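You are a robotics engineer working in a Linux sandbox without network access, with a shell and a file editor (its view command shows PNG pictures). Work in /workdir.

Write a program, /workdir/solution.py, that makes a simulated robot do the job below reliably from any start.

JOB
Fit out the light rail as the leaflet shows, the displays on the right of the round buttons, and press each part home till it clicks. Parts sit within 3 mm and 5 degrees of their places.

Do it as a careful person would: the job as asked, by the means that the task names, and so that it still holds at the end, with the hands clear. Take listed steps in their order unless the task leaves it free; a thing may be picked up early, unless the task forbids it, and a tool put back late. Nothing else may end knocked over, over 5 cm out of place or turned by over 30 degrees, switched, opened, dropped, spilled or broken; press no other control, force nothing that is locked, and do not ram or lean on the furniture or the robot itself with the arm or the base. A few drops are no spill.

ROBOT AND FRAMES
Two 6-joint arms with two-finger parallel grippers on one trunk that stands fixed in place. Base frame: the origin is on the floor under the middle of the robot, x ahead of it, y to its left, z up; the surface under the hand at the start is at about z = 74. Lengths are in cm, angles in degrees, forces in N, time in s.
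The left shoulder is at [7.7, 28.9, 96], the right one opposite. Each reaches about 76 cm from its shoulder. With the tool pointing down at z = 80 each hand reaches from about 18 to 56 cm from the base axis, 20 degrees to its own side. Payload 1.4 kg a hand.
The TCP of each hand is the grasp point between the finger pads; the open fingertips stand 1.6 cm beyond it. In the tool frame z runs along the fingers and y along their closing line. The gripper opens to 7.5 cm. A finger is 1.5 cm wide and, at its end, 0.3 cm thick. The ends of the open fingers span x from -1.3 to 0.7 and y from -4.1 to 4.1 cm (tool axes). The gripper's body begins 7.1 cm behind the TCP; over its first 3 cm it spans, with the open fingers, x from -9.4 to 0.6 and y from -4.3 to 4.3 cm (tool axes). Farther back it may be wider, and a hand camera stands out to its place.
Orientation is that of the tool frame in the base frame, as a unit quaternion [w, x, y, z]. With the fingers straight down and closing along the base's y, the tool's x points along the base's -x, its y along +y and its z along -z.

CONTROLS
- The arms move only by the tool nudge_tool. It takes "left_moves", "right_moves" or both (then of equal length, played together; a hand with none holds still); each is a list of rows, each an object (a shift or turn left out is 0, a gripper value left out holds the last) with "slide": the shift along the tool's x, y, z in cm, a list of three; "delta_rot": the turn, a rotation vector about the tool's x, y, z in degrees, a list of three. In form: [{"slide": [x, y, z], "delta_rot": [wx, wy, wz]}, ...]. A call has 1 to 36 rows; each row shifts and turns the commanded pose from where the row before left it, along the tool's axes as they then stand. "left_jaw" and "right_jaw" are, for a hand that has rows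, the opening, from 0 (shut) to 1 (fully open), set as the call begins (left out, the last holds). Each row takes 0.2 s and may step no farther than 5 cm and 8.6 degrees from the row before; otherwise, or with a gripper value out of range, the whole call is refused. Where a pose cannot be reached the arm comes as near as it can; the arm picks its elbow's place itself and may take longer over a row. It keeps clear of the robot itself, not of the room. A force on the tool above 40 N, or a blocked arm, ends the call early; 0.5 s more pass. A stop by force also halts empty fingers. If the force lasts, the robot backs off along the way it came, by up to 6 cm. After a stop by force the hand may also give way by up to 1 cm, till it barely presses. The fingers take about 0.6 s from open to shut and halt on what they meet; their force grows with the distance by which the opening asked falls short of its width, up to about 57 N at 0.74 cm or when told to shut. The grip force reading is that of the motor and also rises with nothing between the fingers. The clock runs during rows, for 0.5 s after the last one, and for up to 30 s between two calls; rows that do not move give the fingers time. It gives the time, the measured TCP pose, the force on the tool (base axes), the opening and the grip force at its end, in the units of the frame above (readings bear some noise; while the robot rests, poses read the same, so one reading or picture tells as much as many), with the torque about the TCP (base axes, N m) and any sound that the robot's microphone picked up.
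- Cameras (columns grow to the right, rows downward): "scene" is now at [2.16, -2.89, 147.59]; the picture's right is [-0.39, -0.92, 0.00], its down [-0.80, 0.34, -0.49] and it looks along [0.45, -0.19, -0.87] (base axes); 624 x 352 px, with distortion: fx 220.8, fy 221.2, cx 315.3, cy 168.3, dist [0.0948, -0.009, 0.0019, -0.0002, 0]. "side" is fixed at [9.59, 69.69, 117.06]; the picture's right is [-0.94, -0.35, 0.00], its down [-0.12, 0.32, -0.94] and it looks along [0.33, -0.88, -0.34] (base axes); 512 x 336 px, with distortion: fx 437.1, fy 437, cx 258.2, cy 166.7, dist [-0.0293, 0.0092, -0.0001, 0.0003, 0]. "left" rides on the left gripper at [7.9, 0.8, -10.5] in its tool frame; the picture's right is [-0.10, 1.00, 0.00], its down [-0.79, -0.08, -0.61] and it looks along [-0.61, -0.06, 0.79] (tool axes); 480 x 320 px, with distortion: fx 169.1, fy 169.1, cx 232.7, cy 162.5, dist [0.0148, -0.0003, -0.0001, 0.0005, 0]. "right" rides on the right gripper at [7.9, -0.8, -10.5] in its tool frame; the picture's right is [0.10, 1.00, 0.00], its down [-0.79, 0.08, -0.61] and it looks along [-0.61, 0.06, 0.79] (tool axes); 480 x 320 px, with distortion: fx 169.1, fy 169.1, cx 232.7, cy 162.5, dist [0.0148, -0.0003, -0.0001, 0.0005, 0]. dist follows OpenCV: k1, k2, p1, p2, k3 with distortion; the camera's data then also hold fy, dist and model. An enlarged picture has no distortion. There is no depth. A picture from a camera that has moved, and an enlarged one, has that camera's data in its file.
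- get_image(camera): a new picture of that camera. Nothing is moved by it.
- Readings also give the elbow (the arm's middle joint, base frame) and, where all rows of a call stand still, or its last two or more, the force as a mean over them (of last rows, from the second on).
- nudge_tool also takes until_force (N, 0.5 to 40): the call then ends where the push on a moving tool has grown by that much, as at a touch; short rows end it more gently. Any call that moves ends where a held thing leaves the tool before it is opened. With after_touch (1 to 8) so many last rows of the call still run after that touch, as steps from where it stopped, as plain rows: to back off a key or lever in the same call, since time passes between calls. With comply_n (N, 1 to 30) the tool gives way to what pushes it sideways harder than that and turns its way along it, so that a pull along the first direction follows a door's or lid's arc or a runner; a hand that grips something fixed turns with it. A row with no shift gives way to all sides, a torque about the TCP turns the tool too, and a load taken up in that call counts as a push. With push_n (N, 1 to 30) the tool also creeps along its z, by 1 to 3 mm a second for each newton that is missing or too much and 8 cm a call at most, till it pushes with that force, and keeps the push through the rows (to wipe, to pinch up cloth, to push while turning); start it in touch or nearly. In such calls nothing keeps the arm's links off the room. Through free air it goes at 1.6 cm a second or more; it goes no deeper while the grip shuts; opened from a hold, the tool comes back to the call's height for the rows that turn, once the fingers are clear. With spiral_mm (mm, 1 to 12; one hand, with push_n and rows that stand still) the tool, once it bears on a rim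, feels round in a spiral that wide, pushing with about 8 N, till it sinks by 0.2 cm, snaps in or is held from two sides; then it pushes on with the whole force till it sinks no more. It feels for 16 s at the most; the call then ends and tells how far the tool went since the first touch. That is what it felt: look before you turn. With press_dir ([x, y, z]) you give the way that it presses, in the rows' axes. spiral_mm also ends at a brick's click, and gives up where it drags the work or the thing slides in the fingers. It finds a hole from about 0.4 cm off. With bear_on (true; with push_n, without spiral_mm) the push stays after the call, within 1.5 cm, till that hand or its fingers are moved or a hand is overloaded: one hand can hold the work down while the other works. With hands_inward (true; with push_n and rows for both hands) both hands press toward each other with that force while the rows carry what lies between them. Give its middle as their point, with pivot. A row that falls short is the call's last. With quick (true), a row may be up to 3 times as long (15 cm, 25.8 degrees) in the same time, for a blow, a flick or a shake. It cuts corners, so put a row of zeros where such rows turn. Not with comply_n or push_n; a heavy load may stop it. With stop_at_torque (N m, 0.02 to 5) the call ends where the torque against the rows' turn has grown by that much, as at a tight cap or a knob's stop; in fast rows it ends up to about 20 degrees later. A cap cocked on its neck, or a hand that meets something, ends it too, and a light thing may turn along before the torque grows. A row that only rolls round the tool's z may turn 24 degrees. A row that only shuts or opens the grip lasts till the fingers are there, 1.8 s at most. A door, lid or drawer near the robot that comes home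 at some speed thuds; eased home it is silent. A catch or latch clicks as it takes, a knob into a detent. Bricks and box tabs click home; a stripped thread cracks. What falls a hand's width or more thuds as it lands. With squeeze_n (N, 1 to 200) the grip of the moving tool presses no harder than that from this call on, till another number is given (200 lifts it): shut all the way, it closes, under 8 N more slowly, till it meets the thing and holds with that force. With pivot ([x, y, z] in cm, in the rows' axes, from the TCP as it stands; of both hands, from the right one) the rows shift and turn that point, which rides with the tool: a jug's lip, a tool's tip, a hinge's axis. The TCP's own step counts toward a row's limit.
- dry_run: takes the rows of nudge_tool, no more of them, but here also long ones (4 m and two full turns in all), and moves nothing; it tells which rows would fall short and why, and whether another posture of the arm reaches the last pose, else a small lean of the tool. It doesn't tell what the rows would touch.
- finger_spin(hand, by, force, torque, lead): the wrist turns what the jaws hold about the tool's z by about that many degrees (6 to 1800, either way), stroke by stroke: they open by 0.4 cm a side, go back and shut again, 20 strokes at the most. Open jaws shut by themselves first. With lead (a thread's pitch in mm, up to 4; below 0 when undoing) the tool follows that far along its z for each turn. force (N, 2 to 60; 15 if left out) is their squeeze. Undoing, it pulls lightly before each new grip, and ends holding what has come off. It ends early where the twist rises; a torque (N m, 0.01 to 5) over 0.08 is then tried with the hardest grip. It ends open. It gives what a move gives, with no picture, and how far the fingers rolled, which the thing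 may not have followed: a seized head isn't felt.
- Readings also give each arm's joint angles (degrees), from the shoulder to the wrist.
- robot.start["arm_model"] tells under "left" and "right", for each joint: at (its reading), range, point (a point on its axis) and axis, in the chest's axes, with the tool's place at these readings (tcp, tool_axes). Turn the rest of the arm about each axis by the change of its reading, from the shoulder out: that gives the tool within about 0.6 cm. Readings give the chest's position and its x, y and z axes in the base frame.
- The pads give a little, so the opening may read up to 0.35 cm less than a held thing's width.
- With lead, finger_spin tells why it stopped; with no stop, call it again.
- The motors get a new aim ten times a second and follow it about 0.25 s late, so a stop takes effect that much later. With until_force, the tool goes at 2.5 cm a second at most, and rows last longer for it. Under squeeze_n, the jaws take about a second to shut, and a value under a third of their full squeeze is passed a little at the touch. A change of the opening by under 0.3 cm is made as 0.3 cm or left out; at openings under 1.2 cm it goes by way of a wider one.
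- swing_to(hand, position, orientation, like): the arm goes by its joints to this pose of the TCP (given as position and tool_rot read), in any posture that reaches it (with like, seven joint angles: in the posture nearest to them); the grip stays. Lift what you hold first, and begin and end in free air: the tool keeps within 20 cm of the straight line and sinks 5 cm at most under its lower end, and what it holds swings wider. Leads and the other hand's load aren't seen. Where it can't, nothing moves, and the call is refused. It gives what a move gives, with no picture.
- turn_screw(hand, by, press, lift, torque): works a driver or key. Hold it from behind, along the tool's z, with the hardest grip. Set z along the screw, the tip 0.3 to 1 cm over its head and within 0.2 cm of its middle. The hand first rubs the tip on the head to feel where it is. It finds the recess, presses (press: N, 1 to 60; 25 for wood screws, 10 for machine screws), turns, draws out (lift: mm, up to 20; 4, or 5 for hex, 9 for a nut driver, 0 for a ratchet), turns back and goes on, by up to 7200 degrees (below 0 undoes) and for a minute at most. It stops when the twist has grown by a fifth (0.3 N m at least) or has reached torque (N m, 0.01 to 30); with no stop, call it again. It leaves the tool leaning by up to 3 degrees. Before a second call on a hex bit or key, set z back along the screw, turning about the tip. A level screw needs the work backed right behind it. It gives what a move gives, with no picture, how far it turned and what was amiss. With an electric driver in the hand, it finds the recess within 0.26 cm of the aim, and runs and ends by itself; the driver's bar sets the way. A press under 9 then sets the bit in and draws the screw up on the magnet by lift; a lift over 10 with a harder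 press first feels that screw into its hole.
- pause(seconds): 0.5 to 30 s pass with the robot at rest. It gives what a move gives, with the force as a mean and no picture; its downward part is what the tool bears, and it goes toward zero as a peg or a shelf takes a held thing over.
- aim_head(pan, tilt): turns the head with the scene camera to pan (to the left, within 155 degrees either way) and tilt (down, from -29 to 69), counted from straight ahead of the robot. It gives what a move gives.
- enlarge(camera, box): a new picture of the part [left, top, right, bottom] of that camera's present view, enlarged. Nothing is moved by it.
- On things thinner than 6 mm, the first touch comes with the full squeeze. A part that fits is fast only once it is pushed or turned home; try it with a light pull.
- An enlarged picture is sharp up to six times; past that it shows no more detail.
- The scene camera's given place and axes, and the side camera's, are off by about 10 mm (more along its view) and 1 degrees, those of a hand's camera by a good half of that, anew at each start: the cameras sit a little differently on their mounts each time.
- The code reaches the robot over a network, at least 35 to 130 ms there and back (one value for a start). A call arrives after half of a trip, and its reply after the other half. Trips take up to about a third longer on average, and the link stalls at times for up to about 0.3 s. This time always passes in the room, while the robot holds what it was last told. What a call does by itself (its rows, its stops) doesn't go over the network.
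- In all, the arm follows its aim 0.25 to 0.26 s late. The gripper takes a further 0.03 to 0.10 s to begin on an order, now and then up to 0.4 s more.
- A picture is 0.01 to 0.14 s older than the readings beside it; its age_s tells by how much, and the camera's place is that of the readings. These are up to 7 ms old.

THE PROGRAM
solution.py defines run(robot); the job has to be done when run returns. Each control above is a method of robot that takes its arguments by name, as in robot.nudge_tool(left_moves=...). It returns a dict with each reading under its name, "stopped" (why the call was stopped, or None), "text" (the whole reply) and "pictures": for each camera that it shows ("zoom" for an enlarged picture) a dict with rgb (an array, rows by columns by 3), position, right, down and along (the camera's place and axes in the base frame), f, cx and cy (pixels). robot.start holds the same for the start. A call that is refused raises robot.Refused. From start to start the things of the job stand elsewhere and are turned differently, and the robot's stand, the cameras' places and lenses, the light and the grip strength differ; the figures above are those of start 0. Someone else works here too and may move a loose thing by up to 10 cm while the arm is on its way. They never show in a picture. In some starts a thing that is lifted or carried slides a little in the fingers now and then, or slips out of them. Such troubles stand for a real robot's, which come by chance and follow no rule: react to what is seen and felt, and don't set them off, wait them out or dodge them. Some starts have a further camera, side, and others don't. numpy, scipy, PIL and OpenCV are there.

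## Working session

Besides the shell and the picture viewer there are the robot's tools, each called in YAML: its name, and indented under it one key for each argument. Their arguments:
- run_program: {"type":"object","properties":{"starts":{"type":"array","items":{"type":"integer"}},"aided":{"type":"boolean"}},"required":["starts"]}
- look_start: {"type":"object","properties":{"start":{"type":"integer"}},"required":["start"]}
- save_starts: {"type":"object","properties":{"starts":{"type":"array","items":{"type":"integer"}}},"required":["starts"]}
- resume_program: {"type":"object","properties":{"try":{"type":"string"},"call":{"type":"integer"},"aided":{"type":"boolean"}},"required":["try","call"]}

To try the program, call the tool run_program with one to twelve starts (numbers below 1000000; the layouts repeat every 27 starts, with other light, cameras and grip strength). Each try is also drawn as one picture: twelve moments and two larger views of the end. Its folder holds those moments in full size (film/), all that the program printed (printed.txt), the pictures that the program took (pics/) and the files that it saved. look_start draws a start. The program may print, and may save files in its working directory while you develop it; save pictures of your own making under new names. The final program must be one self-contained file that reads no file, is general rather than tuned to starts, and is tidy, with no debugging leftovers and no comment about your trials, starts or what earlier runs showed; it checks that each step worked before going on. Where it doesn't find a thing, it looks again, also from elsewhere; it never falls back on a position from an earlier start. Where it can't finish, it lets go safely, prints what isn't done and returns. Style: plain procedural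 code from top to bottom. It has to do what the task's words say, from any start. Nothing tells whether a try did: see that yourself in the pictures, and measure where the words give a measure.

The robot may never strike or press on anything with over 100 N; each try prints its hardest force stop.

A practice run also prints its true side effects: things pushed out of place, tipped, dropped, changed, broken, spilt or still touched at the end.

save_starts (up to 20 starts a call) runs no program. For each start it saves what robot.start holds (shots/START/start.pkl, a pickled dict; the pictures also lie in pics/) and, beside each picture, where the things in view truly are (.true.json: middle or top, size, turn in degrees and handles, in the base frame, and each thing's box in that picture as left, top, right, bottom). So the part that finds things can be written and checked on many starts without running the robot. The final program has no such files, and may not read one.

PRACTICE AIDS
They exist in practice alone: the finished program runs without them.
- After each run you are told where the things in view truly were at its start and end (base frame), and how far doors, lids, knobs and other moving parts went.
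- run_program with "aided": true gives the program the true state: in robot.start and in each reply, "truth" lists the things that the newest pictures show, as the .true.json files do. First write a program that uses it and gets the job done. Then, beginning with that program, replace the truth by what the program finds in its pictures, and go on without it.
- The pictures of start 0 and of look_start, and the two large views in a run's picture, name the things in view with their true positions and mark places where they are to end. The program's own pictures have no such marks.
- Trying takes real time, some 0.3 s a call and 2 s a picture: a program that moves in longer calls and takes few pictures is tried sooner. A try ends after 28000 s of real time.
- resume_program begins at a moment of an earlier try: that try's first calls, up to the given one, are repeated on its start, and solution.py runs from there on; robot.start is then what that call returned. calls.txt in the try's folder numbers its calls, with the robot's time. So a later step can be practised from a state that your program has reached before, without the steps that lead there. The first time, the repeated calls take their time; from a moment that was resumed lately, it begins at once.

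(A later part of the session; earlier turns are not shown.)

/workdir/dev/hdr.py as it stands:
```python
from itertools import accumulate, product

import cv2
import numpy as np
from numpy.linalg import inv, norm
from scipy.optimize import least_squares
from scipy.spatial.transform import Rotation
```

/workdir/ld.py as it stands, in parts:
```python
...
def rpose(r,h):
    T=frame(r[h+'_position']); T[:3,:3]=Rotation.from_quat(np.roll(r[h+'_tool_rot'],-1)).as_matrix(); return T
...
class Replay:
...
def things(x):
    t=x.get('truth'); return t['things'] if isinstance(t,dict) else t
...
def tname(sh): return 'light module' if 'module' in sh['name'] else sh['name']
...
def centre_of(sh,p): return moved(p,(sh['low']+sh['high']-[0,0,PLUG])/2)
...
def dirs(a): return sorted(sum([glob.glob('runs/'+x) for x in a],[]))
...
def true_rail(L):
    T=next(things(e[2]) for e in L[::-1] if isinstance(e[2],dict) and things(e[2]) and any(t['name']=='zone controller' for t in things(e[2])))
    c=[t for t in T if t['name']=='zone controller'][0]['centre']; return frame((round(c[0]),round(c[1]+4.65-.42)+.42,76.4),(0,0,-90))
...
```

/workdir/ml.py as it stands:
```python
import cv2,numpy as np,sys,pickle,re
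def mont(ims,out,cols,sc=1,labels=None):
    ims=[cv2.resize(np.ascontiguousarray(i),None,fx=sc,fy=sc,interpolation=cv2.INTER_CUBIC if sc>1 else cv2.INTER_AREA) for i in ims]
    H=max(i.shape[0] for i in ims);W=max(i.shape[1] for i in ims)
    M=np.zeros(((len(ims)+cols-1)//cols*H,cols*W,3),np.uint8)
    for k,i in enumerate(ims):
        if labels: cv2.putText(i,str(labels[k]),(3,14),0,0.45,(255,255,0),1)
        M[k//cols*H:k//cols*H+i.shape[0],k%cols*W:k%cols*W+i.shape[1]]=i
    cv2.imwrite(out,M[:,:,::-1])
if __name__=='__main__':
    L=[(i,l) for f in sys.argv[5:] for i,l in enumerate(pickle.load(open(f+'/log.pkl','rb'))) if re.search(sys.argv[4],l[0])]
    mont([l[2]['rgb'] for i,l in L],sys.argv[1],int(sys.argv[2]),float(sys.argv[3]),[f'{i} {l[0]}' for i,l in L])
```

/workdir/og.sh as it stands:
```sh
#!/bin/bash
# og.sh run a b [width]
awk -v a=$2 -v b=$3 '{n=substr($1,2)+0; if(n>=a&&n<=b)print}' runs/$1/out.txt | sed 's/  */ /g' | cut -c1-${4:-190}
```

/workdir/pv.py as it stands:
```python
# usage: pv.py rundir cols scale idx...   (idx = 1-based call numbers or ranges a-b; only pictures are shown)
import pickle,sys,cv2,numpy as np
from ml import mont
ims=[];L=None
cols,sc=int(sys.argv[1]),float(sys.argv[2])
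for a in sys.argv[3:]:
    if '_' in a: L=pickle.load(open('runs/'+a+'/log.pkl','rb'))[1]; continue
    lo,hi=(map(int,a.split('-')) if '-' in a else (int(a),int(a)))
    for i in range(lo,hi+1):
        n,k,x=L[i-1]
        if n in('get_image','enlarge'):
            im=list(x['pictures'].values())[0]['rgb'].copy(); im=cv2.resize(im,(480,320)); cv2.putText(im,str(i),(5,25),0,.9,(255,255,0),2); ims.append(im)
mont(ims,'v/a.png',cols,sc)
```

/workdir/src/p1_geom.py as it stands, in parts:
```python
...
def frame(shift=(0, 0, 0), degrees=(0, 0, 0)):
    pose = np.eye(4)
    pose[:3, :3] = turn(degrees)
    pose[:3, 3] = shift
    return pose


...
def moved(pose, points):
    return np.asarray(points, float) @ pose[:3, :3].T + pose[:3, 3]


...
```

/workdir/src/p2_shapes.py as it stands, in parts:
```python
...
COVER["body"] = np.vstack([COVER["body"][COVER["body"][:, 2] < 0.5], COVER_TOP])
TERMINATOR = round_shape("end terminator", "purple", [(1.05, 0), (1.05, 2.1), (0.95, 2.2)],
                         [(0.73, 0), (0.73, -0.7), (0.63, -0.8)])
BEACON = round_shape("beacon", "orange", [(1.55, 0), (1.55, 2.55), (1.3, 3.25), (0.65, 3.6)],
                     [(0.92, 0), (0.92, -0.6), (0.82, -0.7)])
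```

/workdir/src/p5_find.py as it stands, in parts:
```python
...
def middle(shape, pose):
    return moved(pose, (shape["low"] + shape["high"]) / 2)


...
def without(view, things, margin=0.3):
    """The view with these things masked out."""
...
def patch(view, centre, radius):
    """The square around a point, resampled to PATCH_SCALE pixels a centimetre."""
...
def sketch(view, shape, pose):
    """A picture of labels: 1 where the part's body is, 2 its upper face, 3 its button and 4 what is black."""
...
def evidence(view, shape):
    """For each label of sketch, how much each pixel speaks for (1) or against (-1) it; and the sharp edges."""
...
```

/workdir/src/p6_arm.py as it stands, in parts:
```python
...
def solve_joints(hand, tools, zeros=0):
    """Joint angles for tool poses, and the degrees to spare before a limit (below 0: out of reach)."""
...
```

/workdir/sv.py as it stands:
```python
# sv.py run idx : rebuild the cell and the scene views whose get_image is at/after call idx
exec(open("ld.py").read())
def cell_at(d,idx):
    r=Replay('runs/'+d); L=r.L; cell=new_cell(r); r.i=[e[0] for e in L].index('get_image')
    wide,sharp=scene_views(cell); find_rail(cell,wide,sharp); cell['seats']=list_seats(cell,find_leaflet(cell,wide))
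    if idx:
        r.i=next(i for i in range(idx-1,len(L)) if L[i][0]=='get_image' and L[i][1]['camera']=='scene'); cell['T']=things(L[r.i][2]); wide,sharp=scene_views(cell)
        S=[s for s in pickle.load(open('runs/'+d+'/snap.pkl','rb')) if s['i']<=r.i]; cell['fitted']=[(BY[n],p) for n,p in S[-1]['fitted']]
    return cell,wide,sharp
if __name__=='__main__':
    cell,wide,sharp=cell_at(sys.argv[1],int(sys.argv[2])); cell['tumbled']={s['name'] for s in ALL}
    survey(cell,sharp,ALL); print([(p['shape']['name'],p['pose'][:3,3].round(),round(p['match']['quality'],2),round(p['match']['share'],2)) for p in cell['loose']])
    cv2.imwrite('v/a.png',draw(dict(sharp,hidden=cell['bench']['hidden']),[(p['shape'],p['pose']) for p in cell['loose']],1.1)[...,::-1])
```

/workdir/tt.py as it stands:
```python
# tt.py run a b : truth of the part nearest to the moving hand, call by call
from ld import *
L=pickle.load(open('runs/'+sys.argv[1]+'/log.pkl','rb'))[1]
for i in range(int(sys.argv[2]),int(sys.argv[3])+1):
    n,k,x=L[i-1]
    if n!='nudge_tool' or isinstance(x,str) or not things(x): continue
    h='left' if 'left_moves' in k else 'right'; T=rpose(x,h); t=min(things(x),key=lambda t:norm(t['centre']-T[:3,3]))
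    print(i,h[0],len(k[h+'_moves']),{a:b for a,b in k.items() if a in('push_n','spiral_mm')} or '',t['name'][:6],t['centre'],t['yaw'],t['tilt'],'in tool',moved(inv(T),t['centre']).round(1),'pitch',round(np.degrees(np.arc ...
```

```bash
cd /workdir && export OMP_NUM_THREADS=1 && ./og.sh 010_start11 218 250 170; python tt.py 010_start11 230 250; python - <<'E'
from ld import *
L=pickle.load(open('runs/010_start11/log.pkl','rb'))[1]; last=None
for i,(n,k,x) in enumerate(L,1):
    b=[t for t in things(x) or [] if t['name']=='end terminator' and t['centre'][1]<-15]
    if i>245 and b and (last is None or norm(np.subtract(b[0]['centre'],last))>.15): last=b[0]['centre']; print(i,last,b[0]['tilt'],x.get('heard'))
E
python tt.py 010_start11 479 492;python pv.py 5 .55 010_start11 480-498
```

```text
[219] check [-0.12 -0.07 -0.08 0. -0. 0.11] 0.97
[222] at [ 0.03 0.06 -0.04 -0.02 -0.12 0.52] [1.1, -0.4, 1.2]
[223] shut 1.99
[226] held [ 0.18 -0.01 -0.08 0.06 0.07 -0.04] 0.93 28
[229] held [-0. -0. 0.01 0. -0.01 -0. ] 0.93 29
[229] rail [-0.18 -0.13 0.01 -1.18 -0.63 0.44] 0.74 216 off [ 2.87 0.04 5.53 1.39 0.65 -0.5 ]
[232] held [-0. -0. 0.01 0. -0. -0. ] 0.91 27
[232] rail [-0.18 -0.1 -0.03 -1.14 -0.74 0.42] 0.77 248 off [-0.34 -0.16 2.76 -0.31 0.99 -0.02]
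[235] held [-0. -0. 0. 0. -0. -0.] 0.93 25
[235] rail [-0.18 -0.09 -0.02 -1.15 -0.77 0.41] 0.74 203 off [ 0.03 -0.09 1.24 -0.1 -0.18 -0.01]
[236] pushed [-0.16 -0.03 -0.2 0.02 -0.19 -0.13] [-7.2, 11.5, 15.4] 385.9
[237] spiral [ 0.14 0.16 -0.1 -1.06 8.15 -0.09] [3.1, -3.6, 5.9] 402.7 / [-0.24, 0.3, -0.12]
[240] held [ 0.02 0. 0.02 0. -0. -0. ] 0.23 7
[240] slid [ 0.94 -0.01 0.36 0.04 -0.58 -0.05] 0.37 12
[240] rail [ 0.04 0.07 -0.17 -1. -0.2 0.39] 0.38 104 off [-0.1 0.05 0.08 -1.28 7.57 -0.1 ]
[247] SOUND snap
[247] pressed 20 [ 1.16 -1.5 -0.6 ] [-2.6, 3.1, 9.0]
[248] SOUND pop
[249] DONE end terminator
230 l 6  end te [48.2, -25.5, 79.8] 122.0 1 in tool [2.1 1.1 1.7] pitch -59 1.99 [-3.0, 2.8, 1.3] 
233 l 3  end te [48.0, -25.2, 78.2] 122.0 2 in tool [2.1 1.1 1.7] pitch -58 1.99 [-1.1, 2.1, 0.5] 
236 l 8 {'push_n': 14} end te [48.0, -25.5, 77.2] 122.0 1 in tool [1.8 1.1 1.5] pitch -58 1.99 [-7.2, 11.5, 15.4] 
237 l 8 {'push_n': 26, 'spiral_mm': 6} end te [47.9, -25.3, 77.2] 122.0 8 in tool [1.9 1.3 1.7] pitch -66 1.99 [3.1, -3.6, 5.9] 
238 l 4 {'push_n': 3} end te [47.9, -25.3, 77.2] 122.0 8 in tool [1.9 1.3 1.7] pitch -66 1.99 [3.4, -4.3, 3.8] 
241 l 2  end te [48.0, -25.5, 77.2] 135.0 0 in tool [1.4 1.  2.1] pitch -66 3.67 [4.4, -3.2, 4.3] 
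242 l 5  end te [48.0, -25.5, 77.2] 135.0 0 in tool [-0.3  1.8  6.2] pitch -58 3.69 [1.6, -2.4, -1.7] 
243 l 4  end te [48.0, -25.5, 77.2] 135.0 0 in tool [3.6 1.1 6.3] pitch -65 3.69 [1.1, -1.8, -0.8] 
244 l 2  end te [48.0, -25.5, 77.2] 135.0 0 in tool [3.6 1.1 6.3] pitch -65 0.0 [1.7, -1.3, -0.6] 
245 l 14  end te [48.0, -25.5, 77.2] 135.0 0 in tool [ 1.5 -4.5  8.1] pitch -3 0.0 [-2.5, 4.1, -0.8] 
246 l 4  end te [48.0, -25.5, 77.2] 135.0 0 in tool [ 1.3 -3.1  4.1] pitch -3 0.0 [-2.8, 4.2, -0.4] 
247 l 8 {'push_n': 20} end te [48.0, -25.4, 77.1] 136.0 0 in tool [ 1.2 -3.3  1.2] pitch -1 0.0 [-2.6, 3.1, 9.0] snap
248 l 6  end te [46.7, -23.7, 77.5] -143.0 90 in tool [ 1.5 -2.   5.1] pitch -3 0.0 [1.4, -3.7, -0.6] pop
249 l 4  end te [46.7, -23.7, 77.5] -143.0 90 in tool [ 1.6 -4.9  6.1] pitch -4 0.0 [0.9, -3.8, -0.5] 
250 l 2  end te [46.7, -23.7, 77.5] -143.0 90 in tool [ 1.5 -5.   6.1] pitch -4 7.48 [-0.6, 0.5, -1.3] 
246 [48.0, -25.5, 77.2] 0 None
248 [46.7, -23.7, 77.5] 90 pop
494 [46.6, -23.8, 77.4] 90 None
495 [34.4, -25.4, 75.1] 90 None
479 r 26  light  [48.1, -20.6, 83.3] -89.0 1 in tool [-0.5 -0.   1.4] pitch -4 3.93 [-0.9, 0.1, 0.0] 
482 r 6  light  [48.3, -20.4, 79.5] -90.0 2 in tool [-0.5  0.1  1.4] pitch -3 3.93 [-0.1, 0.1, 1.6] 
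485 r 3  light  [48.5, -20.2, 79.1] -90.0 2 in tool [-0.5  0.1  1.1] pitch -3 3.92 [-0.6, -0.4, 14.1] 
488 r 3  light  [48.5, -20.2, 79.0] -90.0 2 in tool [-0.5  0.4  1. ] pitch -3 3.92 [1.3, 0.1, 22.4] 
491 r 2  light  [48.5, -20.2, 78.8] -90.0 4 in tool [-0.6  0.5  0.9] pitch -3 3.92 [3.0, 0.7, 25.5] 
```

```bash
cd /workdir && export OMP_NUM_THREADS=1 && cat > st.py <<'E'
import sys,glob,re,collections
rows=collections.defaultdict(list)
for d in sorted(sum([glob.glob('runs/'+a) for a in sys.argv[1:]],[])):
    cur=None
    for l in open(d+'/out.txt'):
        m=re.match(r'\[(\d+)\] (.*) (left|right) ([\d.inf]+) (True|False) \[(-?\d+), (-?\d+)\]',l)
        if m:
            cur=None
            if m[5]=='True': cur=[f"{d.split('start')[1]}:{m[1]}{m[3][0]}",int(m[7]),'']; rows[m[2].split()[-1]].append(cur)
        elif cur:
            w=l.split()
            if len(w)<2: continue
            k={'pushed':'P','spiral':'S','pressed':'f','LOST':'L','DONE':'.','firm':'H'}.get(w[1])
            if w[1]=='SOUND': k={'snap':'!','pop':'o'}.get(w[2],'?')
            if k: cur[2]+=k
for n,r in rows.items():
    r=[x for x in r if x[2]]
    print(n,collections.Counter(x[2] for x in r if abs(x[1])<=20).most_common()); print('   ',' '.join(f"{a}({b}){c}" for a,b,c in sorted(r,key=lambda x:x[1]) if abs(b)>20))
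E
python st.py '010_*'; ./og.sh 010_start11 195 218 | grep -E "terminator|seen"
```

```text
cover [('PS!f.', 15), ('!P.', 4), ('P!S.', 2), ('PSPS', 2), ('L', 1)]
    17:136r(-30)!P. 7:136r(-25)!P. 8:131r(-25)PSPS 8:189r(-25)P!S.
terminator []
    11:217l(-55)PS!fo. 11:275l(45)PSP!S. 13:174r(45)PS!f. 13:233r(45)P!S. 17:188r(45)P!S. 17:494l(45)PS!f. 21:246r(45)!P. 21:293l(45)P!S. 3:205r(45)PS!f. 7:188r(45)PS!f. 7:484l(45)PS!f. 8:241r(45)P!S. 8:651l(45)PS!f. 9:170r(45)P!S. 9:229l(45)PS!f. 3:260l(50)PS!f.
module [('P!S.', 25), ('L', 3), ('PSffffL', 1), ('PSP!S.', 1), ('PS!f.', 1)]
    17:222r(-30)P!S. 11:320r(-25)PSPS!f. 21:367r(-25)P!S. 8:269l(-25)PSP!S.
controller [('PS!f.', 6)]
    17:543r(-35)PS!f.
beacon []
    11:656l(45)PS!f. 17:604l(45)PS!. 3:432l(45)PS!f. 7:626l(45)PSof!f. 9:524l(45)PS!f. 8:502l(55)PS!f.
[199] seen [ 0.04 0.37 -0.11 2.27 0.03 0. ] 0.63 0.86
[199] end terminator left 10.55 False [0, 0] [48.91 33.26] [29.16 -0.71]
[217] seen [ 0.08 -0.08 0.42 0.18 0.02 0. ] 0.57 0.86
[217] end terminator left 8.05 True [35, -55] [29.54 -0.5 ] [ 47.91 -25.37]
```

```bash
cd /workdir && export OMP_NUM_THREADS=1 && grep -hE "^\[[0-9]+\] [a-z ]+ (left|right) " runs/010_*/out.txt | awk '{for(i=1;i<=NF;i++) if($i=="left"||$i=="right") print $(i-1), $(i+1)}' | awk '$2>5.5' | sort -k1,1 -k2,2n | awk '{a[$1]=a[$1]" "$2} END{for(k in a) print k,a[k]}'; cat > x2.py <<'E'
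__name__='x'; exec(open("sv.py").read())
trace=lambda *a:0
import collections; R=collections.defaultdict(list)
for d in dirs(sys.argv[1:]):
    d=d[5:]; L=Replay('runs/'+d).L; I=[i+1 for i,e in enumerate(L) if e[0]=='get_image' and e[1]['camera']=='scene']
    for idx in sorted({I[0],I[len(I)//2],I[-1]}):
        if d=='010_start21' and idx>400: continue
        cell,wide,sharp=cell_at(d,idx); Tr=true_rail(L) ; off=None
        seats=cell['seats']; W=cell['rail']@inv(Tr)
        there=[any(t['name']==tname(sh) and norm((moved(W,t['centre'])-centre_of(sh,p)))<1 for t in cell['T']) for sh,p in seats]
        for (sh,p),th in zip(seats,there):
            others=[s for s,t in zip(seats,there) if t and s[1] is not p]
            near=patch(sharp,middle(sh,p),6); near=without(near,[o for o in others if o[0] is BEACON],0); lab=sketch(near,sh,p); maps=evidence(near,sh)
            q=sum(maps[l-1][lab==l].sum() for l in (1,2,3,5))/((lab>0)&(lab!=4)&(near['hidden']==0)).sum()
            R[sh['name'].split()[-1],th].append(q)
for k in sorted(R): print(k,len(R[k]),np.percentile(R[k],[0,10,50,90,100]).round(2))
E
python x2.py '010_*' '009_*'
```

```text
terminator  inf inf inf 5.51 5.91 6.02 6.09 6.10 6.55 6.63 7.31 7.89 8.05 8.15 8.15 8.65 8.70 9.01 9.74 10.19 10.55 11.73 12.14 13.23 14.23 14.29
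module  6.19 6.27 6.53 6.66 7.19 10.07 11.39
controller  inf inf 5.55 7.26
cover  inf 5.53
beacon  5.89 5.95 7.10 7.25 8.40Traceback (most recent call last):
  File "/workdir/x2.py", line 8, in <module>
    cell,wide,sharp=cell_at(d,idx); Tr=true_rail(L) ; off=None
                    ~~~~~~~^^^^^^^
  File "<string>", line 8, in cell_at
IndexError: list index out of range
```

```bash
cd /workdir && export OMP_NUM_THREADS=1 && sed -i "s/for n,p in S\[-1\]\['fitted'\]\]/for n,p in (S[-1]['fitted'] if S else [])]/" sv.py && python x2.py '010_*' '009_*'
```

```text
('beacon', False) 22 [-1.   -1.   -1.   -0.95 -0.89]
('beacon', True) 3 [0.85 0.85 0.85 0.85 0.85]
('controller', False) 20 [-0.05 -0.04 -0.01  0.01  0.02]
('controller', True) 5 [0.35 0.35 0.52 0.57 0.57]
('cover', False) 40 [-0.51 -0.47 -0.23  0.    0.13]
('cover', True) 35 [0.64 0.67 0.86 0.91 0.92]
('module', False) 69 [-0.73 -0.72 -0.71 -0.38 -0.33]
('module', True) 31 [0.57 0.6  0.69 0.75 0.8 ]
('terminator', False) 34 [-1. -1. -1. -1. -1.]
('terminator', True) 16 [0.38 0.42 0.52 0.58 0.65]
```

```bash
cd /workdir && cat > solution.py <<'E'
import numpy as np
def run(robot):
    S=[{"slide":[0,0,0]}]
    def show(n,r):
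        T=r.get("truth"); T=T["things"] if isinstance(T,dict) else T
        print(n,r["t"],r["left_position"],r["left_wrist_force"],r["left_wrist_torque"],r["left_gripper_width"],r.get("heard"),r["stopped"],[(t["centre"],t["tilt"]) for t in T or [] if t["name"]=="beacon"])
    show("start",robot.start)
    show("still",robot.nudge_tool(left_moves=S*4))
    show("comply",robot.nudge_tool(left_moves=S*6,comply_n=1))
    show("comply",robot.nudge_tool(left_moves=S*6,comply_n=1))
    show("open",robot.nudge_tool(left_moves=S*2,left_jaw=0.85))
    show("up",robot.nudge_tool(left_moves=[{"slide":[0,0,-1]}]*4))
E
```

```text
(no output)
```

resume_program:
  try: "010_start7"
  call: 649
  aided: true

```text
start 7: the program ran to its end; ended at 1128 s after 5 calls; force stops 1, the hardest at 40 N; side effects: none; picture: runs/011_start7/film.png
truly, at the start (base frame, cm): end terminator middle [49.3, -13.8, 75.0], turned 108.0 degrees; zone controller middle [78.3, 20.0, 75.6], turned -124.0 degrees; light module middle [50.6, -54.9, 75.3], turned -38.0 degrees; blank cover middle [64.9, -19.4, 75.1], turned 8.0 degrees; light module middle [51.2, 35.5, 75.3], turned -96.0 degrees; blank cover middle [45.4, -30.1, 75.1], turned 45.0 degrees; light module middle [44.2, -21.6, 75.3], turned -69.0 degrees; blank cover middle [49.4, -37.4, 75.1], turned -158.0 degrees; light module middle [64.0, -8.0, 75.3], turned 104.0 degrees; end terminator middle [64.7, 10.4, 75.0], turned -89.0 degrees; beacon middle [46.7, 9.7, 75.5], turned -23.0 degrees
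truly, at the end (base frame, cm): end terminator middle [53.0, 15.4, 77.1], turned 18.0 degrees; zone controller middle [53.0, 10.8, 77.2], turned -90.0 degrees; light module middle [53.0, 4.3, 76.9], turned -90.0 degrees; blank cover middle [53.0, -20.5, 76.7], turned 90.0 degrees; light module middle [53.0, -5.6, 77.0], turned -90.0 degrees; blank cover middle [53.0, -10.6, 76.7], turned 90.0 degrees; light module middle [53.0, -15.6, 77.0], turned -91.0 degrees; blank cover middle [53.0, -0.7, 76.7], turned -90.0 degrees; light module middle [53.0, -25.5, 76.9], turned -90.0 degrees; end terminator middle [53.0, -30.4, 77.1], turned -107.0 degrees; beacon middle [53.0, 12.0, 80.4], turned 31.0 degrees; leaflet middle [84.1, -10.9, 87.3], turned -87.0 degrees; supplies carton middle [89.0, 42.5, 79.5], turned -94.0 degrees
start 1120.6 [52.81, 12.46, 80.54] [-10.6, 7.9, 11.6] [0.16, 0.12, -0.11] 2.97 None None [([53.2, 12.2, 80.5], 10)]
still 1122.0 [52.81, 12.46, 80.54] [-10.5, 7.4, 11.4] [0.11, 0.09, -0.12] 2.97 None None [([53.2, 12.2, 80.5], 10)]
comply 1123.9 [52.81, 12.46, 80.53] [-11.4, 7.0, 12.4] [0.15, 0.11, -0.13] 2.97 None None [([53.2, 12.2, 80.5], 10)]
comply 1125.7 [52.81, 12.46, 80.53] [-9.4, 7.9, 12.0] [0.12, 0.14, -0.15] 2.97 None None [([53.2, 12.2, 80.5], 10)]
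open 1126.9 [54.26, 12.5, 79.96] [1.1, 1.6, 6.2] [-0.01, 0.33, -0.11] 6.38 None None [([53.0, 11.9, 80.4], 0)]
up 1128.4 [54.43, 15.64, 81.19] [1.6, 0.6, -0.8] [-0.01, -0.04, 0.01] 6.36 None None [([53.0, 12.0, 80.4], 0)]
```

```bash
cd /workdir && export OMP_NUM_THREADS=1 && for s in 7 8 17; do echo == $s; grep -B3 -A1 "force on the tool" runs/010_start$s/out.txt | sed 's/  */ /g' | cut -c1-150; done; grep -h "drag" runs/010_*/out.txt | cut -c1-140
```

```text
== 7
[454] seen [ 0.17 0.01 0.19 -0.48 0.01 -0. ] 0.68 0.85
[454] end terminator left inf True [-90, 0] [ 50.07 -14.62] [53.81 15.1 ]
[454] drag [-0.98 -0.17 0. ] 1.20 (array([ 27.38, 39.59, 122.41, -26.77, -5.15, 69.83]), np.float64(18.79694448431681))
[457] STOP in row 4 (right hand): the force on the tool passed its limit at 40 N (the readings are from after the stop); the commande
[461] seen [ 0.04 0.06 -0.13 0.23 0.01 0. ] 0.63 0.85
== 8
[545] seen [ 0.13 -0.5 -0.11 -3.65 -0.04 0. ] 0.36 0.93
[545] end terminator left 11.73 False [-45, -15] [71.28 32.86] [ 30.55 -10.95]
[547] check [ 0.23 0.18 -0.12 -0. 0. -0.31] 0.91
[551] STOP in row 1 (left hand): the force on the tool passed its limit at 40 N (the readings are from after the stop); the commanded
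[551] shut 4.74
--
[566] check [ 0.18 0.15 -0.12 -0. 0. -0.16] 0.89
[569] STOP in row 4 (left hand): the arm was blocked (hand on something outside)
[569] at [ 0.16 -0.27 -0.08 1.33 -1.33 -0.11] [-33.6, -4.3, 1.0]
[570] STOP in row 2 (left hand): the force on the tool passed its limit at 40 N (the readings are from after the stop); the commanded
[570] shut 0.00
--
[583] seen [ 0.15 -0.52 -0.2 -4.2 -0.03 0. ] 0.37 0.93
[583] end terminator left 14.29 False [-45, -45] [71.88 32.15] [30.84 -0.71]
[585] check [ 0.19 0.14 -0.12 -0. 0. -0.19] 0.92
[589] STOP in row 2 (left hand): the force on the tool passed its limit at 40 N (the readings are from after the stop); the commanded
[589] shut 4.69
[589] LOST
[590] STOP in row 1 (left hand): the force on the tool passed its limit at 40 N (the readings are from after the stop); the commanded
[599] SURVEY [('end terminator', [72.0, 32.0, 75.0, 98.0, 45.0, -98.0])]
[602] seen [ 0.14 -0.54 -0.21 -4.52 -0.03 0. ] 0.35 0.93
[602] end terminator left 14.23 False [-45, -45] [71.89 32.18] [30.84 -0.71]
[604] check [ 0.12 0.07 -0.06 0.01 -0. -0.19] 0.82
[607] STOP in row 4 (left hand): the force on the tool passed its limit at 40 N (the readings are from after the stop); the commanded
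[607] at [-0.12 -0.15 -0.63 1.04 -1.03 -0.32] [-1.9, 0.6, -3.2]
== 17
[624] spiral [ 0.59 0.3 -0.25 0.52 8.8 -0.13] [3.8, 2.2, 10.2] 1003.7 / [-0.28, -0.21, 0.07]
[627] held [ 0. -0. 0.01 0. 0.01 0. ] 0.78 23
[627] rail [ 0.69 -0.36 -0.21 -0.15 -0.46 0.26] 0.83 107 off [-0.03 -0.02 0.05 0.67 9.01 0.21]
[632] STOP in row 36 (left hand): the force on the tool passed its limit at 40 N (the readings are from after the stop); the commande
[632] SOUND snap
[633] STOP in row 3 (left hand): the force on the tool passed its limit at 52 N (the readings are from after the stop); the commanded
[633] DONE beacon
[462]   drag [-0.94  0.34  0.  ] 1.20 (array([-27.17,  83.56,  31.48,  20.03,   2.86, -87.14]), np.float64(8.859763254534917))
[532]   drag [-0.87 -0.5   0.  ] 1.20 (array([ 18.87,  76.62,  36.12,  32.33,   2.37, -86.61]), np.float64(11.181661414957366))
[480]   drag [-0.98  0.17  0.  ] 1.20 (array([-16.95,  93.64,  13.76,  17.67,   3.33, -57.67]), np.float64(-5.786684373291564))
[454]   drag [-0.98 -0.17  0.  ] 1.20 (array([ 27.38,  39.59, 122.41, -26.77,  -5.15,  69.83]), np.float64(18.79694448431681))
[536]   drag [-0.98  0.17  0.  ] 1.20 (array([-11.93, 101.51,  13.76,  -5.23,   3.66, -88.67]), np.float64(-18.06584771856521))
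[621]   drag [-1.  0.  0.] 1.20 (array([ -3.32,  76.26,  42.94,  20.87,   2.66, -86.82]), np.float64(14.590342689548683))
```

```bash
cd /workdir && export OMP_NUM_THREADS=1 && cat > jj.py <<'E'
from ld import *
L=pickle.load(open('runs/'+sys.argv[1]+'/log.pkl','rb'))[1]
prev=None
for i in range(int(sys.argv[2])-3,int(sys.argv[3])+1):
    n,k,x=L[i-1]
    if n!='nudge_tool': continue
    h='left' if 'left_moves' in k else 'right'
    if prev and i>=int(sys.argv[2]):
        T=rpose(prev,h)
        for r in k[h+'_moves']: T=T@frame(r['slide'],r['delta_rot'])
        print(i,h[0],len(k[h+'_moves']),{a:round(b,2) for a,b in k.items() if a in('push_n',h+'_jaw')} or '','cmd',T[:3,3].round(1),round(float(solve_joints(h,T)[1])),'got',x[h+'_position'],np.round(x[h+'_joint angles']),x[h+'_wrist_force'],x[h+'_wrist_torque'],'STOP' if x['stopped'] else '')
    prev=x
E
python jj.py 010_start17 628 633; echo; python jj.py 010_start8 546 552; python jj.py 010_start8 567 571; echo; python jj.py 010_start7 455 459; python pv.py 4 .7 010_start8 545-547 564-566 010_start7 454 461 010_start17 627
```

```text
628 l 2 {'left_jaw': 0.62} cmd [51.3  4.8 80.9] 26 got [50.88, 4.48, 80.35] [ 47.  66.   0.  66.  45. 142. -89.] [2.8, 2.8, 4.9] [-0.08, -0.02, 0.07] 
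629 l 5  cmd [49.1  2.9 84.6] 24 got [48.82, 2.5, 82.9] [ 50.  62.   0.  64.  52. 136. -87.] [1.4, -3.0, -1.4] [0.01, -0.06, -0.01] 
630 l 3  cmd [49.1  2.9 84.6] 24 got [49.22, 2.66, 84.65] [ 50.  63.   0.  62.  56. 140. -84.] [-0.4, 2.3, 0.0] [-0.05, 0.01, 0.02] 
631 l 2 {'left_jaw': 0.0} cmd [49.2  2.7 84.6] 24 got [49.15, 2.7, 84.61] [ 50.  63.   0.  62.  56. 140. -84.] [0.8, -0.4, -0.8] [-0.01, 0.02, 0.02] 
632 l 36  cmd [51.7  4.6 90.4] 3 got [52.74, 3.84, 85.56] [ 29.  68.   0.  26.  74. 100.  47.] [-2.0, 1.3, -1.2] [0.06, -0.01, 0.0] STOP
633 l 8  cmd [52.2  5.4 89.5] -8 got [52.43, 3.02, 83.01] [28. 71.  0. 26. 73. 96. 53.] [0.2, 0.2, -2.1] [-0.02, 0.03, -0.04] STOP

546 l 14  cmd [69.7 34.2 81.1] 12 got [69.97, 34.38, 81.21] [ -9.  73.   0.  36.  33.  60. -36.] [-4.4, -1.6, 0.3] [0.01, -0.02, 0.02] 
548 l 2 {'left_jaw': 0.63} cmd [70.  34.4 81.2] 11 got [69.7, 34.29, 80.88] [ -9.  72.   0.  38.  32.  60. -35.] [-2.0, -1.4, -0.2] [-0.01, -0.03, -0.02] 
549 l 4  cmd [71.1 33.4 78.3] 2 got [72.1, 33.63, 79.74] [ -8.  83.   0.  20.  36.  60. -34.] [-3.2, 1.6, 5.9] [0.12, -0.07, 0.07] 
550 l 3  cmd [71.1 33.4 78.3] 2 got [70.8, 33.32, 77.83] [ -9.  83.   0.  22.  37.  59. -35.] [-27.9, -2.5, 13.9] [0.24, -0.16, 0.13] 
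551 l 2  cmd [71.1 33.4 78.3] 2 got [70.21, 33.25, 76.85] [ -9.  84.   0.  23.  37.  59. -35.] [2.6, 0.6, -0.2] [0.0, 0.07, -0.03] STOP
552 l 2 {'left_jaw': 0.86} cmd [70.2 33.2 76.8] 4 got [70.09, 33.28, 76.65] [ -9.  83.   0.  24.  37.  59. -35.] [2.9, 0.7, -0.3] [0.02, 0.0, -0.01] 
567 l 2 {'left_jaw': 0.63} cmd [69.8 34.5 81.5] 12 got [69.87, 34.49, 81.42] [-10.  72.   0.  38.  32.  60. -36.] [-4.0, -0.8, 0.6] [0.04, -0.02, -0.02] 
568 l 4  cmd [70.8 33.6 78.5] 7 got [70.78, 33.55, 78.56] [ -9.  79.   0.  30.  33.  60. -34.] [-5.0, -0.1, 1.5] [0.06, 0.02, 0.01] 
569 l 4  cmd [71.4 33.1 76.6] 0 got [71.12, 33.04, 76.57] [ -9.  84.   0.  24.  33.  58. -34.] [-33.6, -4.3, 1.0] [0.02, -0.03, 0.03] STOP
570 l 2 {'left_jaw': 0.0} cmd [71.1 33.  76.6] 5 got [71.62, 33.31, 77.16] [ -9.  83.   0.  25.  31.  58. -34.] [4.0, 0.5, -0.8] [-0.05, 0.06, -0.01] STOP
571 l 2 {'left_jaw': 0.23} cmd [71.6 33.3 77.2] 5 got [71.77, 33.27, 77.57] [ -9.  83.   0.  26.  30.  57. -34.] [-3.8, -0.4, 1.8] [-0.04, -0.04, 0.01] 

455 r 2 {'right_jaw': 0.0} cmd [ 49.  -12.4  86.4] 22 got [49.04, -12.48, 86.4] [ 28.  48.   0.  64.  66.  91. -72.] [1.7, 1.5, 0.9] [-0.02, 0.01, -0.03] 
456 r 8  cmd [ 48.  -13.1  82. ] 15 got [48.1, -13.06, 81.85] [ 30.  27.   0. 130. -24.  98. -68.] [2.5, 0.0, -1.1] [0.0, 0.0, 0.05] 
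457 r 4  cmd [ 50.  -12.3  78. ] 17 got [49.24, -12.55, 78.13] [ 30.  36.   0. 126. -29.  98. -67.] [-3.2, 0.1, 3.1] [-0.03, 0.03, -0.07] STOP
458 r 4  cmd [ 49.2 -12.6  82.1] 17 got [49.33, -12.4, 82.29] [ 30.  29.   0. 126. -22.  98. -67.] [-0.7, -0.2, -1.7] [0.02, -0.03, 0.01] 
459 r 2 {'right_jaw': 1.0} cmd [ 49.3 -12.4  82.3] 17 got [49.22, -12.46, 82.2] [ 30.  29.   0. 127. -22.  98. -67.] [0.5, 0.1, 0.0] [-0.03, 0.04, 0.01] 
```

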